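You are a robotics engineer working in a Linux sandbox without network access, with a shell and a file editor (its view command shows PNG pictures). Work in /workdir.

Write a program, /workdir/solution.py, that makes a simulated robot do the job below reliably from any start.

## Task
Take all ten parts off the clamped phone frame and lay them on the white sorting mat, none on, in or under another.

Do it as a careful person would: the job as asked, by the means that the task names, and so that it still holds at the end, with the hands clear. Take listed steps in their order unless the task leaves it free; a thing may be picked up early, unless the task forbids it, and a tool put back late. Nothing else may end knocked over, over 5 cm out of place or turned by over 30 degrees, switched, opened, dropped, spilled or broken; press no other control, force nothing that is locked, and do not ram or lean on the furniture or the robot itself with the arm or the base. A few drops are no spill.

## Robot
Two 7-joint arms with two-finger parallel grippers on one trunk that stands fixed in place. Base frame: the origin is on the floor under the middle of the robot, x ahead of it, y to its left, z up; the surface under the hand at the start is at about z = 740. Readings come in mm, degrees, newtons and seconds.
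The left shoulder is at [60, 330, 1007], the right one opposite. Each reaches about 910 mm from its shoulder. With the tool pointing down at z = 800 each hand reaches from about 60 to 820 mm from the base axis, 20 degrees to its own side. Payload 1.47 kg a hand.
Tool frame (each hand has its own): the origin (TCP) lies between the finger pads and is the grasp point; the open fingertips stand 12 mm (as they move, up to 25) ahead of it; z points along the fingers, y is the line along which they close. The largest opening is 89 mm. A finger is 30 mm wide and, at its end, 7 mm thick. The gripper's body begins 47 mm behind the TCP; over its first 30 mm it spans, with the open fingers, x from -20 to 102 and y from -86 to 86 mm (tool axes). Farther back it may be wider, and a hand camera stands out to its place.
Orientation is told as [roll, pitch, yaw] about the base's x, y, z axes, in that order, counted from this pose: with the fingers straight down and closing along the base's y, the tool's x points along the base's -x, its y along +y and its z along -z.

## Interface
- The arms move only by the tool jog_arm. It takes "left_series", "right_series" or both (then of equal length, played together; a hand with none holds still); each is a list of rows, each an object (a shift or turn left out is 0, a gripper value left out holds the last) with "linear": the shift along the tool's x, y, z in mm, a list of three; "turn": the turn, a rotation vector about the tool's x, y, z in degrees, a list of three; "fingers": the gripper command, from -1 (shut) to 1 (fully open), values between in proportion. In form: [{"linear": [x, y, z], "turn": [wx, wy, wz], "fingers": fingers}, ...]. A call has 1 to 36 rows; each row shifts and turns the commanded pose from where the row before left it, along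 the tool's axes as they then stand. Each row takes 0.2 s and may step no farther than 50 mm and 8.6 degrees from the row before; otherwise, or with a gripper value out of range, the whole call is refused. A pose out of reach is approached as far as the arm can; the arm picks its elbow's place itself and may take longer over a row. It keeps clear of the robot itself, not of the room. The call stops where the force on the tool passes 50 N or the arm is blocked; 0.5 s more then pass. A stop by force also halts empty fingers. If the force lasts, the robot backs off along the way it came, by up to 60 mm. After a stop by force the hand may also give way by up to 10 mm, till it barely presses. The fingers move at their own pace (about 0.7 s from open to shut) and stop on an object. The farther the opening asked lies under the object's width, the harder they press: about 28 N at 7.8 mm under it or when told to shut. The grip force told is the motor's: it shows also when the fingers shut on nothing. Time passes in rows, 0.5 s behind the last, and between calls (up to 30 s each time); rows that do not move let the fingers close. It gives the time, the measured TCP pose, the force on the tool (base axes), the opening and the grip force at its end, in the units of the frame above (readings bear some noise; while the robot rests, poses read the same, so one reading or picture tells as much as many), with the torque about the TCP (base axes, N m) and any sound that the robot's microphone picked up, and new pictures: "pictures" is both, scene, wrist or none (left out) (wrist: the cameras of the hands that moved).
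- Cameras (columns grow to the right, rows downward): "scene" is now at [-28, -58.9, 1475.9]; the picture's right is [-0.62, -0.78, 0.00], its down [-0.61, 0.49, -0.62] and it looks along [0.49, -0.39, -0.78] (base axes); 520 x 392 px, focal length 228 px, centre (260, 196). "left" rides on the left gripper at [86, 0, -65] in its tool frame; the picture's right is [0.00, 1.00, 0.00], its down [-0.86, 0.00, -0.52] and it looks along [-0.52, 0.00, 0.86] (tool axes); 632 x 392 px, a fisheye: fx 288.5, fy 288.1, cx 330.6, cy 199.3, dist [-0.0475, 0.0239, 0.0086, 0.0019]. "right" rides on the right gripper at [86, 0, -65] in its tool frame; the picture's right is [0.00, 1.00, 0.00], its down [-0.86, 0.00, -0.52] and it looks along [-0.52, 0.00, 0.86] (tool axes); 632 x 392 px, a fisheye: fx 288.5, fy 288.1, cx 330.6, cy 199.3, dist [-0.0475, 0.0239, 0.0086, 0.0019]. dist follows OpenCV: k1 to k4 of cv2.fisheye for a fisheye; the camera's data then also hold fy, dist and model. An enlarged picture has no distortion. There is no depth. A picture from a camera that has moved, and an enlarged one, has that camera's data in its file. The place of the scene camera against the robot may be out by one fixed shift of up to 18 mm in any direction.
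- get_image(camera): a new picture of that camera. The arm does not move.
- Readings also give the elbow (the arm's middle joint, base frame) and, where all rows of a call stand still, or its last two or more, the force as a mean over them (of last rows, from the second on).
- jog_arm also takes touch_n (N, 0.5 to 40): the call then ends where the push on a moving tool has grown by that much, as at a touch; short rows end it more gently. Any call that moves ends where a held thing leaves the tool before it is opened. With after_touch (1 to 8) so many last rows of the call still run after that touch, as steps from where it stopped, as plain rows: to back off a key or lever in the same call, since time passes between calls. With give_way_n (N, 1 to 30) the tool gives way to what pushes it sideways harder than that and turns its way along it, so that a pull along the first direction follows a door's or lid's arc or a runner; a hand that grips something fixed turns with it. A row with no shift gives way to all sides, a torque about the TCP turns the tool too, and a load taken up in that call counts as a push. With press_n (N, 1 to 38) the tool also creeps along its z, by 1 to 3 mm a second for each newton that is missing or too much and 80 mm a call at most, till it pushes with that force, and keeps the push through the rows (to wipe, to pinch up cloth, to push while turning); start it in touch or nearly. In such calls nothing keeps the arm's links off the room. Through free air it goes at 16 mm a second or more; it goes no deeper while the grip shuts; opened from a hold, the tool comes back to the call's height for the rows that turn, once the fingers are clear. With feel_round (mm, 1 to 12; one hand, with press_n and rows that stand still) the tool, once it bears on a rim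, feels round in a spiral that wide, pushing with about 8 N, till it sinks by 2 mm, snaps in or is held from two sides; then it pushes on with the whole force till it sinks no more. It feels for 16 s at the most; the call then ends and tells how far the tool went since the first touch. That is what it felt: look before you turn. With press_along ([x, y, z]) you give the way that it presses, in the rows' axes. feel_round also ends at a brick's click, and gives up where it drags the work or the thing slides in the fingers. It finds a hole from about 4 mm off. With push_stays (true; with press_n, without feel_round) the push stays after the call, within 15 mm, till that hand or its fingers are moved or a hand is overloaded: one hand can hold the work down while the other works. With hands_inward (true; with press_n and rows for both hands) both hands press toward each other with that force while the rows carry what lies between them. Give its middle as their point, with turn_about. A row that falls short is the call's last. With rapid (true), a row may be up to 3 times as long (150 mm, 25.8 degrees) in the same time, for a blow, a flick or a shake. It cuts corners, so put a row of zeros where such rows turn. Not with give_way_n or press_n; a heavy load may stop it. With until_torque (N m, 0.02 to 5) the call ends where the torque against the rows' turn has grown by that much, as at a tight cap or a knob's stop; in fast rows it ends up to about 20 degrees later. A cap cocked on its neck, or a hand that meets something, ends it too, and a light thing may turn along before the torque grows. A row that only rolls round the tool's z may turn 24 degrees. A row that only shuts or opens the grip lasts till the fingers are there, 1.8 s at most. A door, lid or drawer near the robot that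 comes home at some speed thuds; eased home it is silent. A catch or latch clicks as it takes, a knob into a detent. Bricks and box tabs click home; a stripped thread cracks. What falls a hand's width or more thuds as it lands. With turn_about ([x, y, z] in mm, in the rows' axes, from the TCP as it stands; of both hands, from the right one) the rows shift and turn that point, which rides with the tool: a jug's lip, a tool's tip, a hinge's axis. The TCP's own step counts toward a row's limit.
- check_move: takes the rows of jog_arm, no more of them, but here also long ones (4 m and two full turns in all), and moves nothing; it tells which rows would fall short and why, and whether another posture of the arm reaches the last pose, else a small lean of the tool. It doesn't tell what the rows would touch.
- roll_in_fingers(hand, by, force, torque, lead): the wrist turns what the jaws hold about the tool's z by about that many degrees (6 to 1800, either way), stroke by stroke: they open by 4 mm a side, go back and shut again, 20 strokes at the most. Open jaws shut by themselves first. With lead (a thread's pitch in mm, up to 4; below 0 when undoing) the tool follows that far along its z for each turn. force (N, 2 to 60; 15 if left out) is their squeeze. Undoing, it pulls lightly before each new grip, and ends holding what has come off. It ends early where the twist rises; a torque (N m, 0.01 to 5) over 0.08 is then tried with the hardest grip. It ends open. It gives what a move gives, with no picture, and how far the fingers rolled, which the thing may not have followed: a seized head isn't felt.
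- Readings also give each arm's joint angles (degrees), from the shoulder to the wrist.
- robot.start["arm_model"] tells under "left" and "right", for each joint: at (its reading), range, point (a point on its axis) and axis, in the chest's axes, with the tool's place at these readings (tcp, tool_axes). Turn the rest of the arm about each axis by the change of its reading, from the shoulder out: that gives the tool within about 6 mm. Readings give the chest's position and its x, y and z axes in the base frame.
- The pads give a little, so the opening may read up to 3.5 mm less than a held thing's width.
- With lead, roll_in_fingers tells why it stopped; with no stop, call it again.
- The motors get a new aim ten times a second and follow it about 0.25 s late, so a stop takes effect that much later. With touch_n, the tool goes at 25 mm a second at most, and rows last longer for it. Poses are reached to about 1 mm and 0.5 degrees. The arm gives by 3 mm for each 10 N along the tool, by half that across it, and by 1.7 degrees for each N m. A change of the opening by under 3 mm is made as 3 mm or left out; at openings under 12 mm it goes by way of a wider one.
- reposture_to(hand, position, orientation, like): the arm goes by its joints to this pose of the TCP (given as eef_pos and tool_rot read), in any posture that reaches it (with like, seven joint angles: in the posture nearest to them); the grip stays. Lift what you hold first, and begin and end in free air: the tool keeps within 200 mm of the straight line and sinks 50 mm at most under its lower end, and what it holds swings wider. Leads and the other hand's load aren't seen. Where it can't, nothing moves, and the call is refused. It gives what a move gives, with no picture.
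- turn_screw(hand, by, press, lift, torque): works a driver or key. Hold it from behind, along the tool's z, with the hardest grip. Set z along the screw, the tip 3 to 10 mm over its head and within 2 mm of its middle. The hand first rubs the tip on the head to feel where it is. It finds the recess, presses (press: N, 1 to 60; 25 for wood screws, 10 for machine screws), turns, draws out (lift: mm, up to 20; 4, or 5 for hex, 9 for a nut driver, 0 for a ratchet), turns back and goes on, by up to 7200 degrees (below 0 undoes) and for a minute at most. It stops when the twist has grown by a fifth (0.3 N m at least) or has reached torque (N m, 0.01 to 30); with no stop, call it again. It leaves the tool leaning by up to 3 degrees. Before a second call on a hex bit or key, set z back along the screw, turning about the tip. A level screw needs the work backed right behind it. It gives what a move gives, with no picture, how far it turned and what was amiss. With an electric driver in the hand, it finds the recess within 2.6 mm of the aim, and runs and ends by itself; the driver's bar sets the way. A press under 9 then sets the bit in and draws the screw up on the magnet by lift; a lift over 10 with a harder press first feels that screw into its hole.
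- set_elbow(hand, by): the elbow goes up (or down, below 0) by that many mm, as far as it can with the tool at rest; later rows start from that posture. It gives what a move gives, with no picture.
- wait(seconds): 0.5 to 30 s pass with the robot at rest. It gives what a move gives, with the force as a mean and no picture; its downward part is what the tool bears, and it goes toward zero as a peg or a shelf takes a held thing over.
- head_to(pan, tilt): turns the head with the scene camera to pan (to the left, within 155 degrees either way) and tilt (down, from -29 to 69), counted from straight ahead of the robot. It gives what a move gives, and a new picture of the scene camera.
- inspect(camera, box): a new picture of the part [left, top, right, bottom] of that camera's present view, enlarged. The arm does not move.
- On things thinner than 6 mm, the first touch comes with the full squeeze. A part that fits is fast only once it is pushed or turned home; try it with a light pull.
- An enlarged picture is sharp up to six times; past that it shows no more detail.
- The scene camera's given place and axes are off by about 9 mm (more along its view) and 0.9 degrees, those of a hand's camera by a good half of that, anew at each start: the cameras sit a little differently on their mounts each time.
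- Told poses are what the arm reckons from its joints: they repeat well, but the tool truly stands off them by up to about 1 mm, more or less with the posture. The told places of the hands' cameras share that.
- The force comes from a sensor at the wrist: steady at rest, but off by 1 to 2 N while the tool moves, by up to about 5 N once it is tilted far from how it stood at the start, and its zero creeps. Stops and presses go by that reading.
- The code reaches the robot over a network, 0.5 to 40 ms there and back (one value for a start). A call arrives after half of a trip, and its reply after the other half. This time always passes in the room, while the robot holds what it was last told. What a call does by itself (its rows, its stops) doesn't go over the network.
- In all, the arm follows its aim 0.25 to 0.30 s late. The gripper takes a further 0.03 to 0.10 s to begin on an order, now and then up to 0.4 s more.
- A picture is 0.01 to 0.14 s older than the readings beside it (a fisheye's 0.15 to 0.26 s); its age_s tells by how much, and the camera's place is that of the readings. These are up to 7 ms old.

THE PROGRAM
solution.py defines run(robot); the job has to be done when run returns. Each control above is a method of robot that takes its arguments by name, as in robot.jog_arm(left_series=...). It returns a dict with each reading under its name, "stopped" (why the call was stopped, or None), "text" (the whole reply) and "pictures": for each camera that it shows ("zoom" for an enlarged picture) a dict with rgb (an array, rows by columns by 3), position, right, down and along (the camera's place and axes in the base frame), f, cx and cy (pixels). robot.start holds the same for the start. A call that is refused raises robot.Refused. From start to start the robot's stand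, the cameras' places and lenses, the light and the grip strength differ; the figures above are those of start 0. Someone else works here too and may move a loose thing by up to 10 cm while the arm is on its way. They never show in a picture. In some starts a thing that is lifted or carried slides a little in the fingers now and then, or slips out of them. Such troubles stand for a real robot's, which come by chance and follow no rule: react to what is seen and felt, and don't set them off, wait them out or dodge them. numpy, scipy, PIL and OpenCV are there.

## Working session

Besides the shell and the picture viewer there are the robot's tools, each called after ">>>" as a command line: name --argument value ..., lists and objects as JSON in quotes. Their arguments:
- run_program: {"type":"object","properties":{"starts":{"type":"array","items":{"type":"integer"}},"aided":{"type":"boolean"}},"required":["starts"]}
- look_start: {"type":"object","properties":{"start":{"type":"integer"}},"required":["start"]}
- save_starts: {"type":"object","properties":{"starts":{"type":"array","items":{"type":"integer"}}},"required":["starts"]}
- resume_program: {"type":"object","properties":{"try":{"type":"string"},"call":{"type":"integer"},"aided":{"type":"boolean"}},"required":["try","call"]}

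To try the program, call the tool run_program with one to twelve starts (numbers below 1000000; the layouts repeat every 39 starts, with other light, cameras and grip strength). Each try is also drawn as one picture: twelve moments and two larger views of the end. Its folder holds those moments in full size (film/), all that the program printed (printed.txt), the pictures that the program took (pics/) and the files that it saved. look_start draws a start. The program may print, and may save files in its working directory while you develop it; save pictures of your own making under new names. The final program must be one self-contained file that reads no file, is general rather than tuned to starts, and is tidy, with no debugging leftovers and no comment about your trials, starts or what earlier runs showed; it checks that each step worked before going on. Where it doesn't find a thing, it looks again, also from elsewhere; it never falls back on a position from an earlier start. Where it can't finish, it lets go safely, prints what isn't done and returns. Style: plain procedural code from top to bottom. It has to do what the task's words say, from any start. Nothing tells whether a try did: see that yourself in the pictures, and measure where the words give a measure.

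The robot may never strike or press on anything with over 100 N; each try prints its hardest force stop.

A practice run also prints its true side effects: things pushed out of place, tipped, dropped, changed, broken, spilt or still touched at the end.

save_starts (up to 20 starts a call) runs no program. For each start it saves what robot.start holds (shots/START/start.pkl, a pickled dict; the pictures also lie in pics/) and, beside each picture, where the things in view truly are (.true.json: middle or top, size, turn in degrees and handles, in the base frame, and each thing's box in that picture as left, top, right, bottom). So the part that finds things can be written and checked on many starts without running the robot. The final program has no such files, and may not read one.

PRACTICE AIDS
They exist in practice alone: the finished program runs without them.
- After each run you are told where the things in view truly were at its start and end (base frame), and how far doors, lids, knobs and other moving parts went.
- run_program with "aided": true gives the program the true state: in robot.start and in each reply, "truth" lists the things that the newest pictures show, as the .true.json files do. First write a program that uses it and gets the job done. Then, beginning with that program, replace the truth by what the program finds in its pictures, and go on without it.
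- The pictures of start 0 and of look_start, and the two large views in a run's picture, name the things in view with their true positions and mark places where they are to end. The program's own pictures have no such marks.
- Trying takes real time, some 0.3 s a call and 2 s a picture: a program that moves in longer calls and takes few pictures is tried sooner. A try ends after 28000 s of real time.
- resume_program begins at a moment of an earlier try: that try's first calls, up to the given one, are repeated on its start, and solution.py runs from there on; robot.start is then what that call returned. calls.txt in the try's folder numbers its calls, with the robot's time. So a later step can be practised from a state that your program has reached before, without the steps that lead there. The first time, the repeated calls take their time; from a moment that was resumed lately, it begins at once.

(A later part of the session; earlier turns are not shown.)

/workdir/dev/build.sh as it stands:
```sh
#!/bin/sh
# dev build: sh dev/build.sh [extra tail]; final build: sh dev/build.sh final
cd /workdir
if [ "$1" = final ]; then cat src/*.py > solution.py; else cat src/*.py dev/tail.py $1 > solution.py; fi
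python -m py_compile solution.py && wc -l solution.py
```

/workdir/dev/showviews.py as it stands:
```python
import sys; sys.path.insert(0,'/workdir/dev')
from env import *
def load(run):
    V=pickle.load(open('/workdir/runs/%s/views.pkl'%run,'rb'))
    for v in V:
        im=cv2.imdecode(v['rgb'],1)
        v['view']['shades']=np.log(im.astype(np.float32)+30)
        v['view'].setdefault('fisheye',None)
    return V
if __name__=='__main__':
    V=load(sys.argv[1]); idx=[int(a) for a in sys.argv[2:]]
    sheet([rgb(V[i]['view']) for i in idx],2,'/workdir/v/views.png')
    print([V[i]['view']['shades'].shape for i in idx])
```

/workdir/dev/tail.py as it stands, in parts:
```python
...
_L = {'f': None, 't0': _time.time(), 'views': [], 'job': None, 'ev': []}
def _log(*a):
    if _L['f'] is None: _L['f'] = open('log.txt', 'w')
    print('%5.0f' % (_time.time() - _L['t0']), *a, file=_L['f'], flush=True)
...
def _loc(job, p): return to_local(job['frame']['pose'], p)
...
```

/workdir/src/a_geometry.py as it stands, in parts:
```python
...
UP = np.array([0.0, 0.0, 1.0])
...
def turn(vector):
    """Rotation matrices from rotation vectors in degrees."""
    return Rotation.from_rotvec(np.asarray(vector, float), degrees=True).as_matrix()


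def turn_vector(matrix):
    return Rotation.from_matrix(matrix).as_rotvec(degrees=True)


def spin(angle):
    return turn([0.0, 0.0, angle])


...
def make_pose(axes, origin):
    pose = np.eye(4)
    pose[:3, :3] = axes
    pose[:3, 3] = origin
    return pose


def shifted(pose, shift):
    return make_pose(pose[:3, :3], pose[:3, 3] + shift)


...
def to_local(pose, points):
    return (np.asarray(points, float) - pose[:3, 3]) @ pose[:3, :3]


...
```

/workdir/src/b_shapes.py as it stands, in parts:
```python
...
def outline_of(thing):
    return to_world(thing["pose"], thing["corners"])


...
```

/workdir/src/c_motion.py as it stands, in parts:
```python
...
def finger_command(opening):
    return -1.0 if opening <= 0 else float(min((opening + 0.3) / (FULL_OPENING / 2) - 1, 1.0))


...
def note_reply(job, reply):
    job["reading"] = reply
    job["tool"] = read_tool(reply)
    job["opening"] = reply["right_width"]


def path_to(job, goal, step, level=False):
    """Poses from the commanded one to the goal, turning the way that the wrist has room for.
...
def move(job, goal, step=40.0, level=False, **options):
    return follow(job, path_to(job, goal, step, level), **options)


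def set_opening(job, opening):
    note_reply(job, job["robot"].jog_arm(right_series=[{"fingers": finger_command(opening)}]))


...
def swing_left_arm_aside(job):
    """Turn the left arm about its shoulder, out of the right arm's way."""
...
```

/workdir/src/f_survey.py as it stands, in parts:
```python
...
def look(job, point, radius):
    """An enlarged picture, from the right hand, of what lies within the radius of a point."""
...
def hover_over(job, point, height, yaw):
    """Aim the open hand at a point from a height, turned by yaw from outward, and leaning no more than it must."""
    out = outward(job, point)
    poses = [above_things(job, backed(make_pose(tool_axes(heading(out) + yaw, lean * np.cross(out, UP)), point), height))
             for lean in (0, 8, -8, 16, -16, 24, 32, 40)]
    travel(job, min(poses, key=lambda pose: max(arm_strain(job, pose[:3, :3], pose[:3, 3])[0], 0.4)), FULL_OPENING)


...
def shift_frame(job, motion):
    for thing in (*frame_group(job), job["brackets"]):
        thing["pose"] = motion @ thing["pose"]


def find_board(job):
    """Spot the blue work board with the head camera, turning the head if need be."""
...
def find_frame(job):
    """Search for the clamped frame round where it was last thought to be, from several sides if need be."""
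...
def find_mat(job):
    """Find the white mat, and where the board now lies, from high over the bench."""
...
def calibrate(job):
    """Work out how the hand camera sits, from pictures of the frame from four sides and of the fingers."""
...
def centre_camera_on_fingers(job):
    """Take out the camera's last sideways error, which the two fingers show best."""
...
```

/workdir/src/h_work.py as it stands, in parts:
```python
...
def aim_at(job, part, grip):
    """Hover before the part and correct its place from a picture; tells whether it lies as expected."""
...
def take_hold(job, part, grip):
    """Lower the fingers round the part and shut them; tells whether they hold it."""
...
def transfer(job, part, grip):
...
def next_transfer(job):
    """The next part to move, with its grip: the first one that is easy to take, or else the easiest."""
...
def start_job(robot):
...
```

View /workdir/v/views.png

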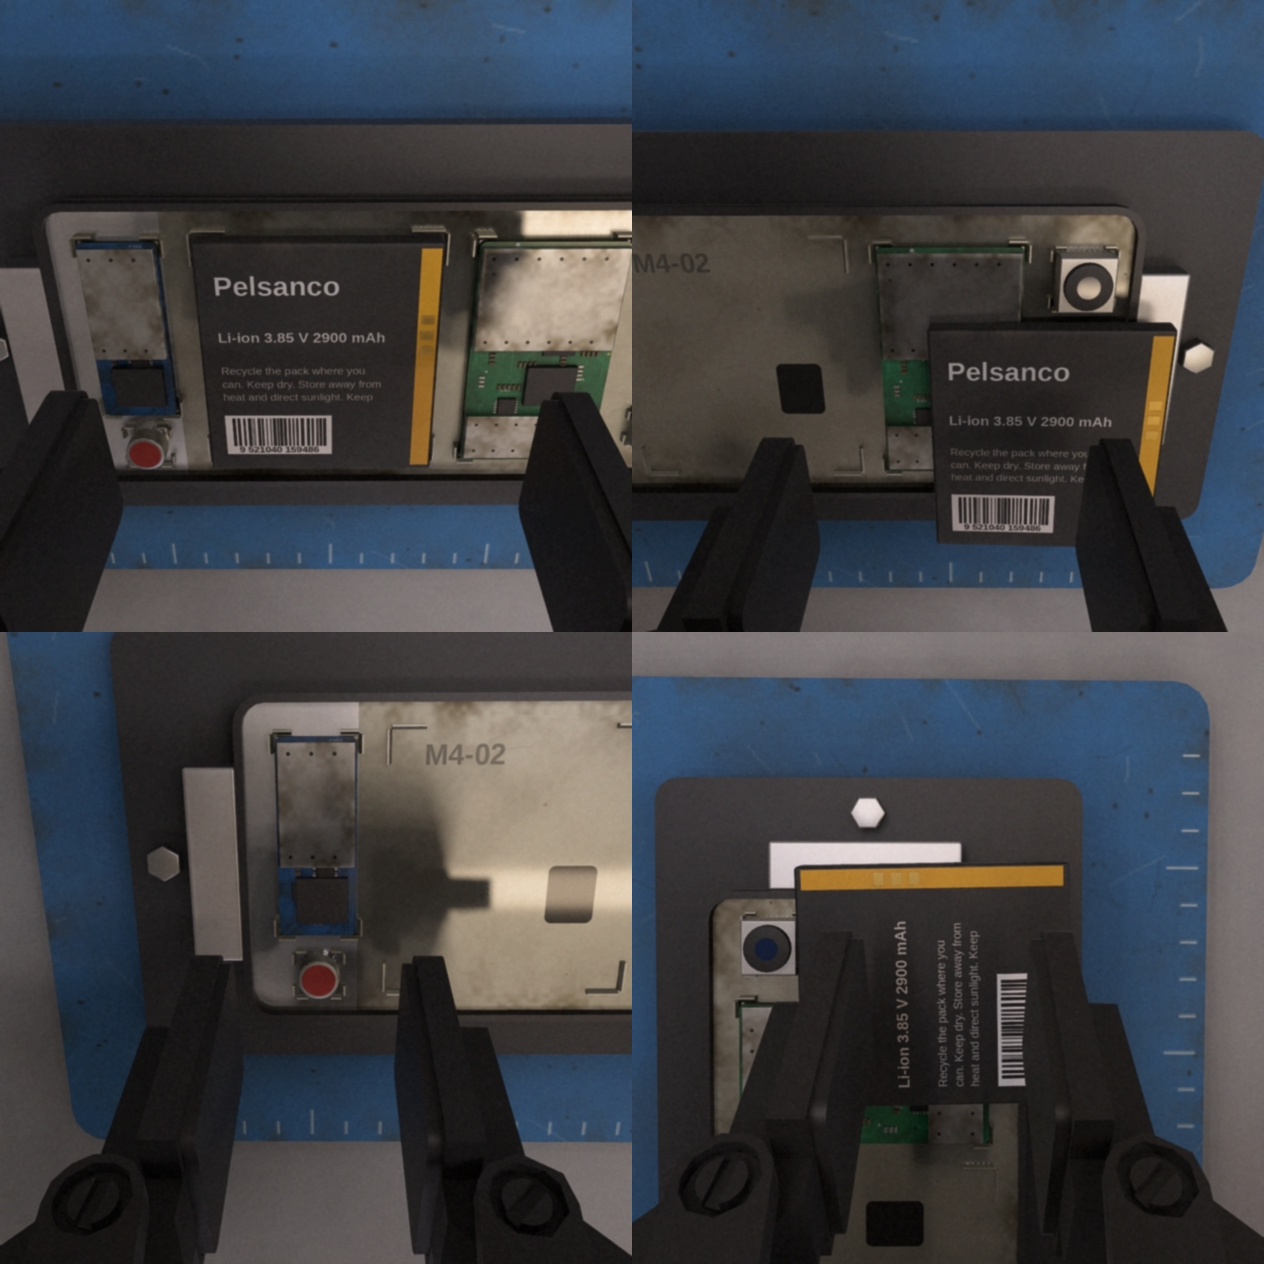

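```bash
cd /workdir && python - <<'EOF'
import json,glob
f=sorted(glob.glob('shots/9/pics/*scene.true.json'))[0]
d=json.load(open(f)); print(d.keys())
for t in d['things']: print(json.dumps(t)[:260])
EOF
grep -n "PLAN\|take_hold\|fit frame" runs/021_start4/log.txt | cut -c1-150 | sed -n 8,60p
```

```text
dict_keys(['time_s', 'things'])
{"name": "white sorting mat", "top": [788.0, -61.0, 740.0], "size": [270.0, 260.0], "yaw": 135.0}
{"name": "blue charging board", "centre": [547.0, 211.0, 764.0], "size": [18.0, 46.0, 3.0], "yaw": -45.0, "tilt": 0, "foot_top_z": [763.0, 766.0]}
{"name": "vibration motor", "centre": [523.0, 187.0, 764.0], "size": [10.0, 10.0, 4.0], "yaw": -45.0, "tilt": 0, "foot_top_z": [762.0, 766.0]}
{"name": "green main board", "centre": [612.0, 136.0, 764.0], "size": [34.0, 60.0, 3.0], "yaw": -45.0, "tilt": 0, "foot_top_z": [763.0, 766.0], "box": [243, 201, 260, 211]}
{"name": "earpiece", "centre": [634.0, 115.0, 764.0], "size": [9.0, 13.0, 5.0], "yaw": -45.0, "tilt": 0, "foot_top_z": [762.0, 766.0]}
{"name": "small camera module", "centre": [619.0, 100.0, 765.0], "size": [9.0, 9.0, 6.0], "yaw": -45.0, "tilt": 0, "foot_top_z": [762.0, 768.0]}
{"name": "large camera module", "centre": [649.0, 130.0, 765.0], "size": [13.0, 13.0, 8.0], "yaw": -45.0, "tilt": 0, "foot_top_z": [762.0, 769.0]}
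{"name": "black pouch battery", "centre": [574.0, 174.0, 764.0], "size": [56.0, 62.0, 5.0], "yaw": -45.0, "tilt": 0, "foot_top_z": [762.0, 767.0], "box": [227, 201, 250, 220]}
{"name": "orange ribbon connector", "centre": [573.0, 165.0, 768.0], "size": [111.0, 11.0, 3.0], "yaw": -45.0, "tilt": 0, "foot_top_z": [766.0, 769.0], "box": [227, 202, 255, 219]}
{"name": "loudspeaker module", "centre": [554.0, 217.0, 768.0], "size": [17.0, 28.0, 5.0], "yaw": -45.0, "tilt": 0, "foot_top_z": [766.0, 771.0], "box": [221, 209, 229, 217]}
{"name": "antenna cover", "centre": [624.0, 148.0, 768.0], "size": [32.0, 26.0, 4.0], "yaw": -45.0, "tilt": 0, "foot_top_z": [766.0, 770.0], "box": [243, 196, 254, 204]}
{"name": "clamped phone frame", "centre": [586.0, 162.0, 755.0], "size": [216.0, 108.0, 18.0], "yaw": -45.0, "tilt": 0, "foot_top_z": [746.0, 764.0], "box": [209, 189, 276, 236]}
{"name": "blue work board", "centre": [583.0, 158.0, 743.0], "size": [270.0, 170.0, 6.0], "yaw": -45.0, "tilt": 0, "foot_top_z": [740.0, 746.0], "box": [200, 184, 287, 249]}
19:   25    fit frame 11 d [ 0.03 -0.01  0.  ] [ 0.    0.   -0.02] mount [1.75 0.44 0.19] [-0.56 -0.23 -0.44] s0.60
31:   34 PLAN loudspeaker seat m5.5 ov4.5 slack3.0 bears1 w17.2 (0, 0, 15) y [1.   0.   0.04] tcp [-63.13  17.08  54.14] spot [ 298.58 -102.37    0.71
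34:   38    fit frame 11 d [-0.31  0.34  0.  ] [0.  0.  0.1] mount [1.32 0.44 0.19] [-0.56 -0.23 -0.44] s0.50
40:   44   take_hold loudspeaker True
49:   61 PLAN ribbon connector seat m2.8 ov3.3 slack2.0 bears1 w11.2 (0, 1, -15) y [ 0.   -1.   -0.08] tcp [-48.41  -9.04  53.28] spot [258.91 -62.85 
53:   68    fit frame 10 d [-0.15 -0.59  0.  ] [0.   0.   0.38] mount [1.32 0.44 0.19] [-0.56 -0.23 -0.44] s0.59
59:   74   take_hold ribbon connector True
68:   95 PLAN antenna cover seat m3.9 ov3.6 slack3.0 bears1 w32.0 (0, 0, 30) y [1. 0. 0.] tcp [36.   12.76 55.62] spot [ 353.86 -104.79    0.  ]
72:  101    fit frame 9 d [-0.32  0.58  0.  ] [ 0.    0.   -0.09] mount [1.32 0.44 0.19] [-0.56 -0.23 -0.44] s0.51
78:  107   take_hold antenna cover True
87:  130 PLAN vibration motor seat m3.1 ov3.9 slack1.2 bears1 w10.0 (0, 0, 15) y [1. 0. 0.] tcp [-62.   -19.55  49.83] spot [ 218.61 -111.6     0.09]
91:  138    fit frame 8 d [-0.23 -0.25  0.  ] [0.   0.   0.15] mount [1.32 0.44 0.19] [-0.56 -0.23 -0.44] s0.52
98:  145   take_hold vibration motor True
107:  163 PLAN small camera seat m3.3 ov4.6 slack1.2 bears0 w9.0 (0, 1, -40) y [ 0. -1.  0.] tcp [ 63.52 -21.    51.21] spot [330.79 -56.82   0.  ]
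111:  170    fit frame 7 d [ 0.37 -0.65  0.  ] [ 0.    0.   -0.08] mount [1.32 0.44 0.19] [-0.56 -0.23 -0.44] s0.47
120:  176   take_hold small camera True
129:  193 PLAN earpiece seat m1.3 ov3.3 slack1.2 bears1 w9.3 (0, 0, 40) y [1.   0.   0.08] tcp [64.79 -3.64 51.99] spot [ 401.74 -112.69    0.  ]
133:  200    fit frame 6 d [-0.15  0.74  0.  ] [ 0.    0.   -0.14] mount [1.32 0.44 0.19] [-0.56 -0.23 -0.44] s0.48
140:  207   take_hold earpiece True
149:  224 PLAN large camera seat m1.1 ov2.7 slack3.0 bears1 w13.2 (0, 0, 40) y [ 1.   -0.   -0.04] tcp [68.29 17.34 54.11] spot [299.03 -31.64   0.  ]
153:  231    fit frame 5 d [-0.05  0.01  0.  ] [0.   0.   0.15] mount [1.32 0.44 0.19] [-0.56 -0.23 -0.44] s0.48
160:  236   take_hold large camera True
169:  252 PLAN battery seat m0.6 ov3.3 slack0.6 bears0 w56.0 (0, 0, 15) y [ 1. -0.  0.] tcp [-17.     5.84  48.33] spot [202.87 -47.68   0.  ]
173:  259    fit frame 4 d [-0.36 -0.21  0.  ] [ 0.    0.   -0.01] mount [1.32 0.44 0.19] [-0.56 -0.23 -0.44] s0.44
181:  264   take_hold battery True
190:  280 PLAN main board seat m1.7 ov5.3 slack3.0 bears1 w34.0 (0, 0, 40) y [ 1. -0.  0.] tcp [36.    6.43 50.17] spot [203.6   32.74   0.63]
194:  286    fit frame 3 d [0.39 0.22 0.  ] [0.   0.   0.16] mount [1.32 0.44 0.19] [-0.56 -0.23 -0.44] s0.46
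200:  292   take_hold main board True
209:  311 PLAN charging board seat m-1.5 ov2.5 slack3.0 bears1 w18.0 (0, 0, 40) y [ 1.   -0.   -0.04] tcp [-60.74   2.6   52.33] spot [378.72 -50.12  
213:  317    fit frame 2 d [-0.65 -0.91  0.  ] [0.   0.   0.41] mount [1.32 0.44 0.19] [-0.56 -0.23 -0.44] s0.26
219:  323   take_hold charging board True
```

```bash
cd /workdir && cat > dev/x_drop.py <<'EOF'


# ---- dev: collect pictures of parts that were let go in mid-carry (aided)
_NAMES = {"loudspeaker": "loudspeaker module", "ribbon connector": "orange ribbon connector", "antenna cover": "antenna cover", "battery": "black pouch battery",
          "main board": "green main board", "charging board": "blue charging board", "vibration motor": "vibration motor", "large camera": "large camera module",
          "small camera": "small camera module", "earpiece": "earpiece"}
def _truth(robot, name):
    for cam in ('right', 'scene'):
        t = robot.get_image(camera=cam)['truth']
        t = t['things'] if isinstance(t, dict) else t
        for x in t:
            if x['name'] == _NAMES[name]: return x
def _overview(job):
    out = []
    for c in job['lookouts']:
        hover_over(job, c, 200, 180); look(job, c, 175); out.append(len(_L['views']) - 1)
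    return out
def _run(robot):
    job = start_job(robot)
    rng = np.random.default_rng(int(abs(robot.start['right_eef_pos'][0] * 10 + robot.start['pictures']['right']['rgb'].sum())) % 9999)
    swing_left_arm_aside(job); find_board(job)
    shift_frame(job, job["board"]["pose"] @ np.linalg.inv(job["frame"]["pose"]))
    assert find_frame(job) and calibrate(job) and find_mat(job)
    centre_camera_on_fingers(job)
    job['lookouts'] = [job['mat']['pose'][:3, 3], job['frame']['pose'][:3, 3] + 20 * UP]
    cases = []
    before = _overview(job)
    for _ in range(26):
        plan = next_transfer(job)
        if plan is None: break
        part, grip = plan
        part.setdefault('before', before)
        if part.get('drops', 0) >= 1 + (np.ptp(part['box'], axis=0).max() < 20):
            transfer(job, part, grip); before = _overview(job); continue
        if not aim_at(job, part, grip) or not take_hold(job, part, grip):
            part['failed'] += [grip['kind']] * 4; set_opening(job, grip['width'] + 2 * grip['slack']); continue
        grip["hold"] = np.linalg.inv(part["pose"]) @ job["tool"]
        goal = grip["spot"] @ grip["hold"]; start = job['command']
        height = job["bench"]["pose"][2, 3] + 40 + 0.05 * np.ptp(part["box"], axis=0).max()
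        move(job, shifted(start, 8 * UP), 2)
        move(job, shifted(start, max(height - outline_of(part)[:, 2].min(), 12) * UP), 8)
        path = path_to(job, shifted(goal, (height - 740) * UP), 16, True)
        us = np.array([_loc(job, (p @ np.linalg.inv(grip['hold']))[:3, 3])[0] for p in path])
        k = int(np.abs(us - rng.uniform(us[0], max(us[0] + 40, 125 if part['place'] == 'seat' else 200))).argmin())
        k = max(min(k - 2, len(path) - 4), 0)
        poses, rows = [job['command']], []
        for g in path[:k + 4]:
            lin = np.round(to_local(poses[-1], g[:3, 3]), 1); ang = np.round(turn_vector(poses[-1][:3, :3].T @ g[:3, :3]), 1)
            rows.append({'linear': lin.tolist(), 'turn': ang.tolist()}); poses.append(poses[-1] @ make_pose(turn(ang), lin))
        rows[k]['fingers'] = finger_command(grip['width'] + 12)
        note_reply(job, robot.jog_arm(right_series=rows)); job['command'] = job['tool']
        part['pose'] = job['tool'] @ np.linalg.inv(grip['hold']); part['place'] = 'lost'; part['drops'] = part.get('drops', 0) + 1
        after = _overview(job)
        t = _truth(robot, part['name']); _log('TRUTH', t)
        if t is None: continue
        c = np.array(t['centre']) + np.r_[rng.normal(0, 2, 2), 0]
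        close = []
        for yaw in (90, 180, 270):
            hover_over(job, c, 90, yaw); look(job, c, 25 + np.ptp(part['box'], axis=0).max() * 0.6); close.append(len(_L['views']) - 1)
        cases.append(dict(name=part['name'], before=part['before'], last=before, after=after, close=close, truth=t))
        _pickle.dump(cases, open('cases.pkl', 'wb'))
        flat = t['tilt'] < 3
        part['pose'] = make_pose(spin(t['yaw']), np.array(t['centre']) - part['box'].mean(0))
        if flat:
            z = t['foot_top_z'][0]; near = min((740, 746, 756, 761.6, 764, 765.8), key=lambda h: abs(h - z))
            part['pose'][2, 3] = near if abs(near - z) < 0.7 else z
        part['place'] = 'loose' if flat and _loc(job, c)[0] < 215 else 'mat'
        part['failed'] = []
        before = after
EOF
sh dev/build.sh dev/x_drop.py
```

```text
1051 solution.py
```

>>> run_program --starts '[0,8]' --aided true

```text
start 0: the program ran to its end; ended at 476 s after 312 calls; force stops 0; side effects: none; picture: runs/022_start0/film.png
truly, at the start (base frame, mm): white sorting mat top [414.0, -550.0, 740.0], turned 90.0 degrees; blue charging board middle [436.0, -188.0, 764.0], turned -90.0 degrees; vibration motor middle [402.0, -188.0, 764.0], turned -90.0 degrees; green main board middle [429.0, -286.0, 764.0], turned -90.0 degrees; earpiece middle [429.0, -317.0, 764.0], turned -90.0 degrees; small camera module middle [408.0, -317.0, 765.0], turned -90.0 degrees; large camera module middle [451.0, -317.0, 765.0], turned -90.0 degrees; black pouch battery middle [429.0, -233.0, 764.0], turned -90.0 degrees; orange ribbon connector middle [422.0, -239.0, 768.0], turned -90.0 degrees; loudspeaker module middle [445.0, -188.0, 768.0], turned -90.0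 degrees; antenna cover middle [446.0, -286.0, 768.0], turned -90.0 degrees; clamped phone frame middle [429.0, -250.0, 755.0], turned -90.0 degrees; blue work board middle [424.0, -250.0, 743.0], turned -90.0 degrees
truly, at the end (base frame, mm): white sorting mat top [414.0, -550.0, 740.0], turned 90.0 degrees; blue charging board middle [365.0, -630.0, 741.0], turned 180.0 degrees; vibration motor middle [343.0, -657.0, 745.0], turned 68.0 degrees; green main board middle [428.0, -285.0, 764.0], turned -90.0 degrees; earpiece middle [428.0, -316.0, 764.0], turned -90.0 degrees; small camera module middle [407.0, -316.0, 765.0], turned -90.0 degrees; large camera module middle [450.0, -316.0, 765.0], turned -90.0 degrees; black pouch battery middle [435.0, -310.0, 771.0], turned -131.0 degrees; orange ribbon connector middle [461.0, -653.0, 742.0], turned 180.0 degrees; loudspeaker module middle [318.0, -645.0, 742.0], turned 180.0 degrees; antenna cover middle [434.0, -363.0, 755.0], turned -87.0 degrees; clamped phone frame middle [428.0, -249.0, 755.0], turned -90.0 degrees; blue work board middle [424.0, -250.0, 743.0], turned -90.0 degrees
carry:vibra take_hold:charg 543s

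start 8: the program ran to its end; ended at 183 s after 101 calls; force stops 0; side effects: frame motor is still touched; picture: runs/022_start8/film.png
truly, at the start (base frame, mm): white sorting mat top [514.0, -550.0, 740.0], turned 90.0 degrees; blue charging board middle [536.0, -188.0, 764.0], turned -90.0 degrees; vibration motor middle [502.0, -188.0, 764.0], turned -90.0 degrees; green main board middle [529.0, -286.0, 764.0], turned -90.0 degrees; earpiece middle [529.0, -317.0, 764.0], turned -90.0 degrees; small camera module middle [508.0, -317.0, 765.0], turned -90.0 degrees; large camera module middle [551.0, -317.0, 765.0], turned -90.0 degrees; black pouch battery middle [529.0, -233.0, 764.0], turned -90.0 degrees; orange ribbon connector middle [522.0, -239.0, 768.0], turned -90.0 degrees; loudspeaker module middle [545.0, -188.0, 768.0], turned -90.0 degrees; antenna cover middle [546.0, -286.0, 768.0], turned -90.0 degrees; clamped phone frame middle [529.0, -250.0, 755.0], turned -90.0 degrees; blue work board middle [524.0, -250.0, 743.0], turned -90.0 degrees
truly, at the end (base frame, mm): white sorting mat top [514.0, -550.0, 740.0], turned 90.0 degrees; blue charging board middle [535.0, -188.0, 764.0], turned -90.0 degrees; vibration motor middle [501.0, -188.0, 764.0], turned -89.0 degrees; green main board middle [528.0, -286.0, 764.0], turned -90.0 degrees; earpiece middle [528.0, -317.0, 764.0], turned -90.0 degrees; small camera module middle [507.0, -317.0, 765.0], turned -90.0 degrees; large camera module middle [550.0, -317.0, 765.0], turned -90.0 degrees; black pouch battery middle [528.0, -233.0, 764.0], turned -90.0 degrees; orange ribbon connector middle [521.0, -239.0, 768.0], turned -90.0 degrees; loudspeaker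 module middle [534.0, -231.0, 770.0], turned -108.0 degrees; antenna cover middle [545.0, -286.0, 768.0], turned -90.0 degrees; clamped phone frame middle [528.0, -250.0, 755.0], turned -90.0 degrees; blue work board middle [524.0, -250.0, 743.0], turned -90.0 degrees
aim_at:anten aim_at:anten aim_at:vibra aim_at:large aim_at:large aim_at:small aim_at:small aim_at:earpi aim_at:earpi take_hold:vibra 224s
```

```bash
cd /workdir && grep -h "TRUTH\|PLAN\|False" runs/022_start0/log.txt | cut -c1-200; echo; grep -h "TRUTH\|PLAN\|False\|fit frame" runs/022_start8/log.txt | cut -c1-200 | sed -n 8,50p
```

```text
   42 PLAN loudspeaker seat m6.6 ov4.0 slack3.0 bears1 w17.0 (0, 0, 0) y [1. 0. 0.] tcp [-62.   16.   51.9] spot [ 396.17 -111.58    0.  ]
   66 TRUTH {'name': 'loudspeaker module', 'centre': [444.0, -188.0, 769.0], 'size': [17.0, 28.0, 5.0], 'yaw': -91.0, 'tilt': 0, 'foot_top_z': [767.0, 772.0]}
   80 PLAN loudspeaker loose m6.7 ov5.2 slack3.0 bears1 w17.0 (0, 0, 0) y [ 1.   -0.02  0.  ] tcp [-61.38  15.31  51.9 ] spot [ 396.01 -111.87    0.29]
  122 PLAN ribbon connector seat m5.5 ov3.0 slack3.0 bears1 w11.0 (0, 1, 0) y [0. 1. 0.] tcp [-61.5   -7.    50.99] spot [403.7   32.15   0.11]
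  151 TRUTH {'name': 'orange ribbon connector', 'centre': [421.0, -239.0, 769.0], 'size': [111.0, 11.0, 3.0], 'yaw': -90.0, 'tilt': 0, 'foot_top_z': [767.0, 771.0]}
  167 PLAN ribbon connector loose m5.7 ov4.2 slack3.0 bears1 w11.0 (0, 1, 0) y [0.01 1.   0.  ] tcp [-61.74  -6.71  50.99] spot [403.68  29.49   1.31]
  213 PLAN antenna cover seat m6.5 ov4.5 slack3.0 bears1 w26.0 (0, 1, 8) y [0. 1. 0.] tcp [37.05 17.   52.36] spot [387.04 -66.4    0.  ]
  243 TRUTH {'name': 'antenna cover', 'centre': [434.0, -363.0, 755.0], 'size': [32.0, 26.0, 4.0], 'yaw': -87.0, 'tilt': 27, 'foot_top_z': [746.0, 764.0]}
  257 PLAN battery seat m4.2 ov2.6 slack3.0 bears1 w62.0 (0, 1, 0) y [0. 1. 0.] tcp [-17.     0.    44.71] spot [340.81  54.72   0.  ]
  282 TRUTH {'name': 'black pouch battery', 'centre': [436.0, -311.0, 771.0], 'size': [56.0, 62.0, 5.0], 'yaw': -131.0, 'tilt': 4, 'foot_top_z': [766.0, 777.0]}
  300 PLAN vibration motor seat m3.4 ov3.9 slack1.2 bears1 w10.0 (0, 0, 15) y [1. 0. 0.] tcp [-62.   -19.55  49.83] spot [403.77 -73.4    0.09]
  329 TRUTH {'name': 'vibration motor', 'centre': [400.0, -188.0, 765.0], 'size': [10.0, 10.0, 4.0], 'yaw': -90.0, 'tilt': 0, 'foot_top_z': [763.0, 767.0]}
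  347 PLAN vibration motor loose m5.3 ov3.2 slack3.0 bears1 w10.0 (0, 0, 0) y [ 1.   -0.01  0.  ] tcp [-61.37 -29.23  49.15] spot [403.46 -75.42   0.  ]
  378 TRUTH {'name': 'vibration motor', 'centre': [346.0, -312.0, 748.0], 'size': [10.0, 10.0, 4.0], 'yaw': 4.0, 'tilt': 0, 'foot_top_z': [746.0, 750.0]}
  395 PLAN vibration motor loose m5.7 ov4.2 slack3.0 bears1 w10.0 (0, 0, 0) y [-0.06  1.    0.  ] tcp [ 62.07 -83.04  31.15] spot [403.46 -75.42   0.15]
  417   carry vibration motor False
  431 PLAN charging board seat m-1.1 ov2.2 slack1.2 bears1 w18.0 (0, 0, 0) y [ 1.    0.   -0.08] tcp [-60.05   6.5   48.13] spot [379.53 -67.22   1.33]
  443   take_hold charging board False
  450 PLAN charging board seat m-1.7 ov2.1 slack3.0 bears1 w18.0 (0, 0, -15) y [ 1.   -0.   -0.04] tcp [-60.77  -1.93  51.63] spot [379.92 -65.92   0.21]
  480 TRUTH {'name': 'blue charging board', 'centre': [435.0, -187.0, 766.0], 'size': [18.0, 46.0, 3.0], 'yaw': -89.0, 'tilt': 0, 'foot_top_z': [764.0, 767.0]}
  495 PLAN charging board loose m5.9 ov3.0 slack3.0 bears1 w18.0 (0, 0, 0) y [1.   0.01 0.  ] tcp [-61.32   7.64  49.3 ] spot [380.37 -65.78   0.  ]

   27    fit frame 11 d [ 0.29 -0.03  0.  ] [ 0.    0.   -0.28] mount [ 4.1  -1.46 -2.26] [-0.97 -0.81  1.9 ] s0.35
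   42 PLAN loudspeaker seat m6.6 ov4.0 slack3.0 bears1 w17.0 (0, 0, 0) y [ 1. -0.  0.] tcp [-62.   16.   51.9] spot [ 399.76 -109.3     0.  ]
   47    fit frame 11 d [-0.9   0.22  0.  ] [0.   0.   0.14] mount [ 4.1  -1.46 -2.26] [-0.97 -0.81  1.9 ] s0.24
   69 TRUTH {'name': 'loudspeaker module', 'centre': [534.0, -231.0, 770.0], 'size': [17.0, 28.0, 5.0], 'yaw': -108.0, 'tilt': 3, 'foot_top_z': [767.0, 773.0]}
   83 PLAN antenna cover seat m4.8 ov3.2 slack3.0 bears1 w32.0 (0, 0, -8) y [ 1. -0.  0.] tcp [36.    2.25 53.3 ] spot [ 399.7  -101.34    0.  ]
   89    fit frame 10 d [-0.39  0.25  0.  ] [0.   0.   0.17] mount [ 4.1  -1.46 -2.26] [-0.97 -0.81  1.9 ] s0.19
   89   aim_at antenna cover False
   92 PLAN antenna cover seat m4.4 ov3.9 slack3.0 bears1 w26.0 (0, 1, 22) y [ 0. -1. -0.] tcp [48.37 17.   54.18] spot [ 399.7  -101.34    0.15]
   98    fit frame 10 d [0.41 0.5  0.  ] [ 0.    0.   -0.57] mount [ 4.1  -1.46 -2.26] [-0.97 -0.81  1.9 ] s0.11
   98   aim_at antenna cover False
  104 PLAN vibration motor seat m2.5 ov2.9 slack1.2 bears1 w10.0 (0, 0, 22) y [ 1. -0.  0.] tcp [-62.   -22.87  51.43] spot [ 407.69 -109.35    0.  ]
  112    fit frame 10 d [-1.15 -0.81  0.  ] [ 0.    0.   -0.46] mount [ 4.1  -1.46 -2.26] [-0.97 -0.81  1.9 ] s0.16
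  112   aim_at vibration motor False
  119 PLAN large camera seat m3.8 ov4.8 slack0.6 bears1 w13.0 (0, 1, -8) y [-0.  1.  0.] tcp [67.67 22.   49.22] spot [ 399.69 -109.34    0.  ]
  128    fit frame 10 d [-0.11  0.04  0.  ] [0.   0.   0.16] mount [ 4.1  -1.46 -2.26] [-0.97 -0.81  1.9 ] s0.18
  128   aim_at large camera False
  136 PLAN large camera seat m3.7 ov4.5 slack0.6 bears1 w13.0 (0, 1, -15) y [-0.  1.  0.] tcp [64.8  22.   50.18] spot [ 399.69 -109.34    0.  ]
  143    fit frame 10 d [ 0.34 -0.21  0.  ] [0.   0.   0.16] mount [ 4.1  -1.46 -2.26] [-0.97 -0.81  1.9 ] s0.15
  143   aim_at large camera False
  151 PLAN small camera seat m4.4 ov3.7 slack1.2 bears1 w9.0 (0, 1, -8) y [-0.  1.  0.] tcp [ 77.04 -21.    49.36] spot [ 407.69 -109.35    0.  ]
  158    fit frame 10 d [0.35 0.23 0.  ] [0.   0.   0.44] mount [ 4.1  -1.46 -2.26] [-0.97 -0.81  1.9 ] s0.17
  158   aim_at small camera False
  166 PLAN small camera seat m4.0 ov3.6 slack1.2 bears1 w9.0 (0, 1, 15) y [-0.  1.  0.] tcp [ 59.64 -21.    50.73] spot [ 407.69 -109.35    0.  ]
  174    fit frame 10 d [0.68 0.19 0.  ] [0.   0.   0.16] mount [ 4.1  -1.46 -2.26] [-0.97 -0.81  1.9 ] s0.19
  174   aim_at small camera False
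  181 PLAN earpiece seat m3.2 ov3.4 slack0.6 bears1 w13.0 (0, 1, -8) y [-0.  1.  0.] tcp [67.29  0.   48.88] spot [ 407.69 -109.35    0.  ]
  189    fit frame 10 d [ 0.31 -0.04  0.  ] [0.   0.   0.41] mount [ 4.1  -1.46 -2.26] [-0.97 -0.81  1.9 ] s0.16
  189   aim_at earpiece False
  195 PLAN earpiece seat m2.8 ov4.4 slack0.6 bears1 w13.0 (0, 1, -15) y [-0.  1.  0.] tcp [74.4  -0.   50.05] spot [ 407.69 -109.35    0.  ]
  202    fit frame 10 d [0.24 0.05 0.  ] [0.   0.   0.26] mount [ 4.1  -1.46 -2.26] [-0.97 -0.81  1.9 ] s0.15
  202   aim_at earpiece False
  207 PLAN vibration motor seat m1.2 ov3.2 slack0.6 bears1 w10.0 (0, 0, -8) y [ 1. -0.  0.] tcp [-62.   -36.82  49.33] spot [ 407.69 -109.35    0.  ]
  214    fit frame 10 d [-0.11  1.02  0.  ] [0.   0.   0.28] mount [ 4.1  -1.46 -2.26] [-0.97 -0.81  1.9 ] s0.21
  222   take_hold vibration motor False
```

View /workdir/runs/022_start0/film.png

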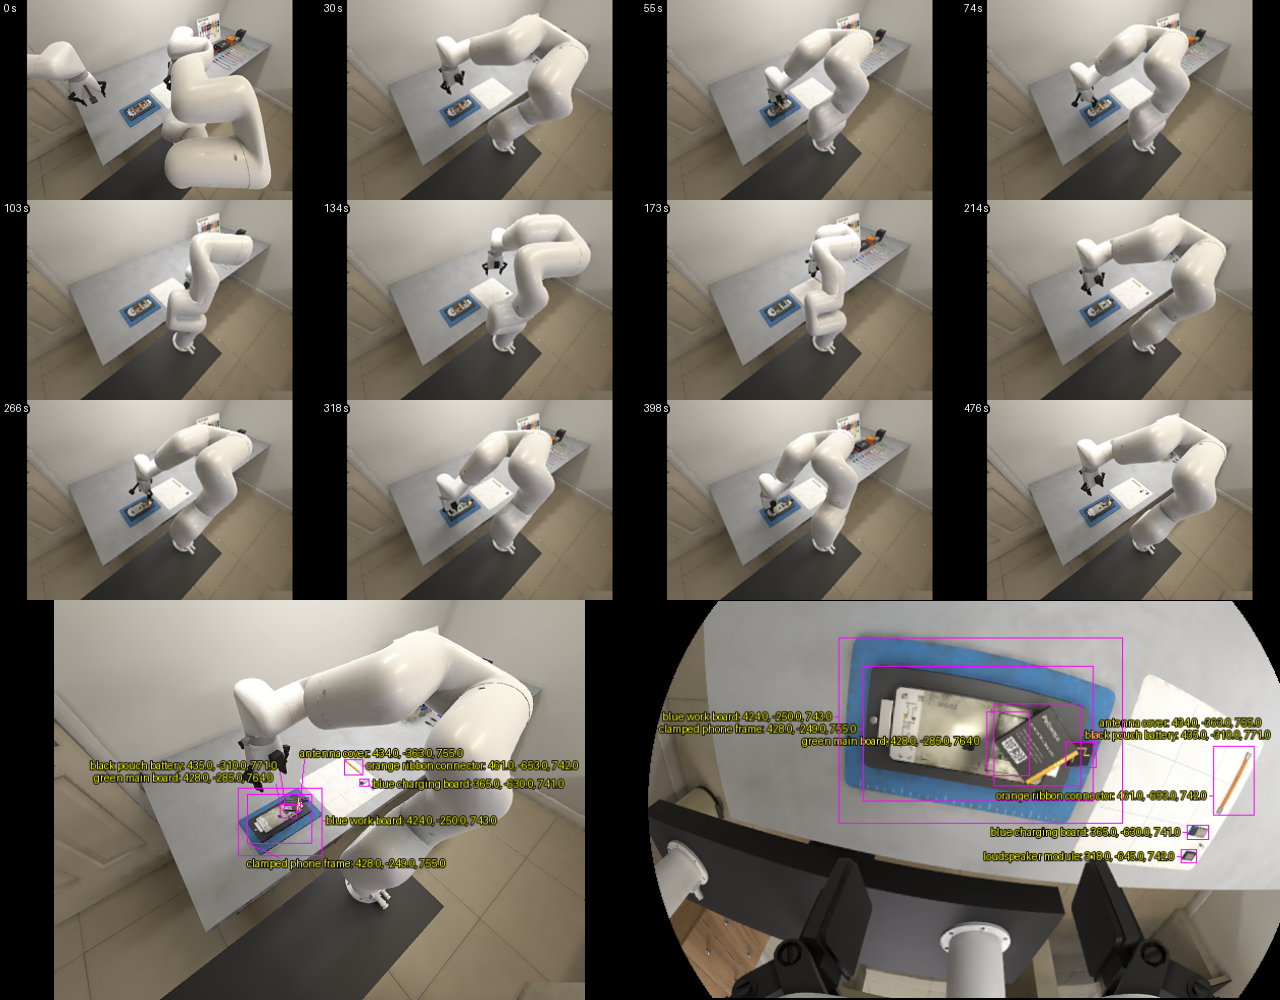

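```bash
cd /workdir && sed -n 1,34p runs/022_start8/log.txt | cut -c1-190; echo; awk '$1>=395 && $1<=418' runs/022_start0/log.txt | cut -c1-200; awk '$1>=431 && $1<=462' runs/022_start0/log.txt | cut -c1-200; python dev/showviews.py 022_start8 1 2 3 4
```

```text
    3    sheet board [ 540. -228.  740.] 0.96
    8    jog t10 n28 o88.9 tcp [  0.8  -0.4 194.8] miss [-0.56  0.7  -0.2 ] low 182.2 w88.7 F [0.1, -0.4, -0.4] q [-32   8  46 115  -7  59   5] el 1290 
   10    view 0
   11    fit frame 11 d [-0.13  0.39 -0.03] [0.   0.   0.24] mount [0. 0. 0.] [0. 0. 0.] s0.27
   11    fit frame 11 d [-0.61 -0.09 -1.46] [ 0.    0.   -1.65] mount [0. 0. 0.] [0. 0. 0.] s0.32
   11    fit frame 11 d [-0.1  -0.14 -0.38] [0.   0.   1.89] mount [0. 0. 0.] [0. 0. 0.] s0.34
   11    fit frame 11 d [-0.04  0.56 -1.83] [ 0.    0.   -2.84] mount [0. 0. 0.] [0. 0. 0.] s0.63
   11    fit frame 11 d [-0.1  -0.78 -1.72] [0.   0.   2.57] mount [0. 0. 0.] [0. 0. 0.] s0.62
   11    fit frame 11 d [ 0.06 -0.85 -1.69] [ 0.    0.   -0.12] mount [0. 0. 0.] [0. 0. 0.] s0.65
   14    jog t16 n13 o88.9 tcp [-44.55  -0.25 125.1 ] miss [-0.37 -0.35  0.1 ] low 112.6 w88.7 F [0.0, -0.4, 0.2] q [-18  14  34 120 -10  49  97] el 1281 
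   16    view 1
   18    jog t19 n8 o88.9 tcp [ 44.75  -0.27 124.7 ] miss [ 0.35  0.11 -0.3 ] low 112.0 w88.7 F [0.2, 0.2, 0.0] q [-33  12  38 124  -9  48  37] el 1286 
   19    view 2
   22    jog t23 n11 o88.9 tcp [-45.15   0.05 125.4 ] miss [-0.14  0.07  0.4 ] low 112.9 w88.7 F [0.0, -0.2, -0.2] q [-33  18  50 120 -18  50 -17] el 1274 
   23    view 3
   25    jog t26 n8 o88.9 tcp [ 44.45  -0.07 125.  ] miss [-0.56  0.02  0.  ] low 112.4 w88.7 F [0.1, 0.0, -0.1] q [-53  17  60 123 -20  49 -76] el 1279 
   27    view 4
   27    fit frame 11 d [-3.19  0.15  0.  ] [ 0.    0.   -1.88] mount [ 4.72  0.78 -3.14] [-0.46 -1.1   1.57] s0.33
   27    fit frame 11 d [ 0.29 -0.03  0.  ] [ 0.    0.   -0.28] mount [ 4.1  -1.46 -2.26] [-0.97 -0.81  1.9 ] s0.35
   29    jog t31 n13 o88.9 tcp [  0.76   0.38 229.7 ] miss [-0.22 -0.82 -0.3 ] low 217.1 w88.7 F [0.5, -0.1, -0.5] q [-43   4  54 114  -3  64   2] el 1298 
   31    view 5
   31    sheet board [ 528.76 -252.47  740.  ] 0.94
   31    fit board 1 d [1.92 0.26 0.  ] [ 0.    0.   -0.01] mount [ 4.1  -1.46 -2.26] [-0.97 -0.81  1.9 ] s0.73
   31    fit board 1 d [-0.03  0.97  0.  ] [ 0.    0.   -0.38] mount [ 4.1  -1.46 -2.26] [-0.97 -0.81  1.9 ] s0.02
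   31    sheet mat [ 508.02 -553.65  740.  ] 0.95
   31    fit mat 1 d [0.7  1.02 0.  ] [ 0.    0.   -0.25] mount [ 4.1  -1.46 -2.26] [-0.97 -0.81  1.9 ] s0.49
   31    fit mat 1 d [-3.84  6.32  0.  ] [ 0.    0.   -0.18] mount [ 4.1  -1.46 -2.26] [-0.97 -0.81  1.9 ] s0.31
   32    open 25 -> 24.8 F [0.3, 0.1, -0.3] tcp [  0.46   0.27 229.7 ]
   34    view 6
   34    fit fingers 1 d [0. 0. 0.] [0. 0. 0.] mount [ 3.82 -1.2  -2.26] [-0.97 -0.81  1.9 ] s0.06
   36    jog t37 n8 o88.9 tcp [303.82 -12.9  200.9 ] miss [-0.51  0.06  0.9 ] low 188.3 w88.3 F [0.4, 0.3, 0.1] q [-62   9  38 112  -6  60   4] el 1289 
   37    view 7
   39    jog t40 n8 o88.9 tcp [ -0.53   0.03 219.4 ] miss [-0.13  0.51 -0.6 ] low 206.7 w88.3 F [-0.1, 0.2, -0.5] q [-40   4  51 115  -4  62   3] el 1297 
   41    view 8

  395 PLAN vibration motor loose m5.7 ov4.2 slack3.0 bears1 w10.0 (0, 0, 0) y [-0.06  1.    0.  ] tcp [ 62.07 -83.04  31.15] spot [403.46 -75.42   0.15]
  399    jog t357 n1 o30.0 tcp [ 62.37 -83.25  79.9 ] miss [ 0.29  0.22 -0.1 ] low 54.9 w29.7 F [0.0, -0.2, -0.1] q [ 17 -21 -15 164  -9  36 -84] el 1299 
  401    view 51
  401   aim_at vibration motor True
  402    open 16.0 -> 16.1 F [0.1, -0.1, -0.1] tcp [ 62.37 -83.35  80.  ]
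  403    jog t362 n5 t6.0 tcp [ 61.66 -83.54  37.8 ] miss [-0.43  0.47 -0.55] low 12.5 w15.6 F [0.1, -0.3, 0.2] q [ 18 -11 -16 166  -7  25 -85] el 1303 
  404    jog t362 n1  tcp [ 62.37 -82.65  38.9 ] miss [ 0.13 -0.12  0.26] low 13.6 w16.1 F [0.3, -0.3, 0.0] q [ 18 -11 -16 166  -7  25 -85] el 1304 
  406    jog t365 n10 t1.5 tcp [ 62.28 -82.34  31.5 ] miss [ 0.04 -0.37  1.92] low 6.2 w15.6 F [-0.2, -0.3, 0.4] q [ 18  -9 -16 166  -6  23 -86] el 1303 STOP 10 force on the tool changed by as mu
  406    open 0 -> 9.7 F [0.0, -0.2, 0.3] tcp [ 62.28 -82.34  31.5 ]
  406   take_hold vibration motor True
  408    jog t368 n5  tcp [ 62.37 -82.65  39.7 ] miss [0.08 0.31 0.2 ] low 14.6 w9.7 F [0.2, -0.2, 0.0] q [ 18 -11 -16 166  -7  25 -85] el 1304 
  410    jog t369 n4  tcp [ 62.48 -82.05  65.5 ] miss [ 0.22 -0.29 -0.5 ] low 40.4 w9.7 F [0.0, -0.1, -0.1] q [ 17 -17 -15 165  -9  32 -84] el 1302 
  417    jog t375 n27  tcp [403.56 -76.05  65.5 ] miss [-0.36  0.06 -0.65] low 40.9 w0.0 F [0.0, -0.1, 0.0] q [-19  11 -28 135   9  36  36] el 1285 STOP 27 held thing left the tool; the comm
  417   carry vibration motor False
  417    open 17.0 -> 16.7 F [0.0, 0.0, 0.1] tcp [403.76 -76.05  65.6 ]
  418    jog t377 n2  tcp [402.96 -76.45  80.  ] miss [ 0.6  -0.45 -0.  ] low 54.6 w16.7 F [0.1, -0.2, -0.1] q [-18   9 -29 134   7  38  38] el 1288 
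  431 PLAN charging board seat m-1.1 ov2.2 slack1.2 bears1 w18.0 (0, 0, 0) y [ 1.    0.   -0.08] tcp [-60.05   6.5   48.13] spot [379.53 -67.22   1.33]
  435    jog t390 n4 o38.0 tcp [-57.79   6.93  80.2 ] miss [-0.43  0.25  0.18] low 53.8 w38.5 F [0.3, 0.0, 0.1] q [ 14   1   5 144   8  35  12] el 1299 
  436    view 54
  436    fit frame 6 d [-0.64  0.27  0.  ] [ 0.   0.  -0.1] mount [ 2.05 -1.85 -1.37] [-0.57 -0.09  0.5 ] s0.40
  436   aim_at charging board True
  437    open 20.4 -> 20.5 F [-0.1, -0.1, 0.2] tcp [-57.52   7.37  80.  ]
  438    jog t394 n3 t6.0 tcp [-59.33   6.69  52.7 ] miss [-0.19 -0.36 -0.6 ] low 26.1 w20.0 F [0.0, -0.3, 0.0] q [ 14   5   5 144   8  30  12] el 1294 
  439    jog t394 n1  tcp [-59.84   5.99  53.7 ] miss [0.43 0.05 0.04] low 27.0 w20.5 F [0.0, -0.3, 0.1] q [ 14   5   5 145   8  30  12] el 1294 
  441    jog t397 n8 t1.5 tcp [-60.73   6.9   48.5 ] miss [-0.65  0.51  1.84] low 21.8 w20.5 F [0.4, -0.2, 1.0] q [ 14   6   5 144   8  28  12] el 1292 STOP 8 force on the tool changed by as muc
  443    open 0 -> 0.0 F [-1.2, -2.1, 6.5] tcp [-60.03   7.19  50.4 ]
  443   take_hold charging board False
  445    open 20.4 -> 20.9 F [0.4, 0.0, -0.1] tcp [-60.03   7.09  50.6 ]
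  450 PLAN charging board seat m-1.7 ov2.1 slack3.0 bears1 w18.0 (0, 0, -15) y [ 1.   -0.   -0.04] tcp [-60.77  -1.93  51.63] spot [379.92 -65.92   0.21]
  454    jog t406 n3  tcp [-57.63   6.67  79.8 ] miss [ 0.35 -0.58 -0.15] low 53.1 w20.9 F [0.2, -0.3, -0.3] q [ 14   1   5 144   8  34  12] el 1298 
  455    jog t407 n3 o38.0 tcp [-59.24   5.99  80.7 ] miss [-0.12 -0.26  0.17] low 52.2 w38.1 F [0.2, 0.2, -0.1] q [ 13  10   4 130   7  54  12] el 1287 
  457    view 55
  457    fit frame 6 d [0.13 0.41 0.  ] [ 0.    0.   -0.04] mount [ 2.05 -1.85 -1.37] [-0.57 -0.09  0.5 ] s0.41
  457   aim_at charging board True
  458    open 24.0 -> 24.0 F [0.1, 0.1, 0.2] tcp [-58.93   5.52  80.5 ]
  459    jog t411 n3 t6.0 tcp [-60.78  -0.47  56.5 ] miss [-0.15  0.23 -0.06] low 27.5 w24.0 F [0.2, -0.1, 0.3] q [ 14  12   5 132   8  50  12] el 1283 
  461    jog t413 n7 t1.5 tcp [-60.89  -1.87  52.  ] miss [0.08 0.07 1.94] low 23.0 w24.0 F [0.1, 0.0, 0.7] q [ 14  12   5 132   8  49  12] el 1282 STOP 7 force on the tool changed by as muc
[(632, 632, 3), (632, 632, 3), (632, 632, 3), (632, 632, 3)]
```

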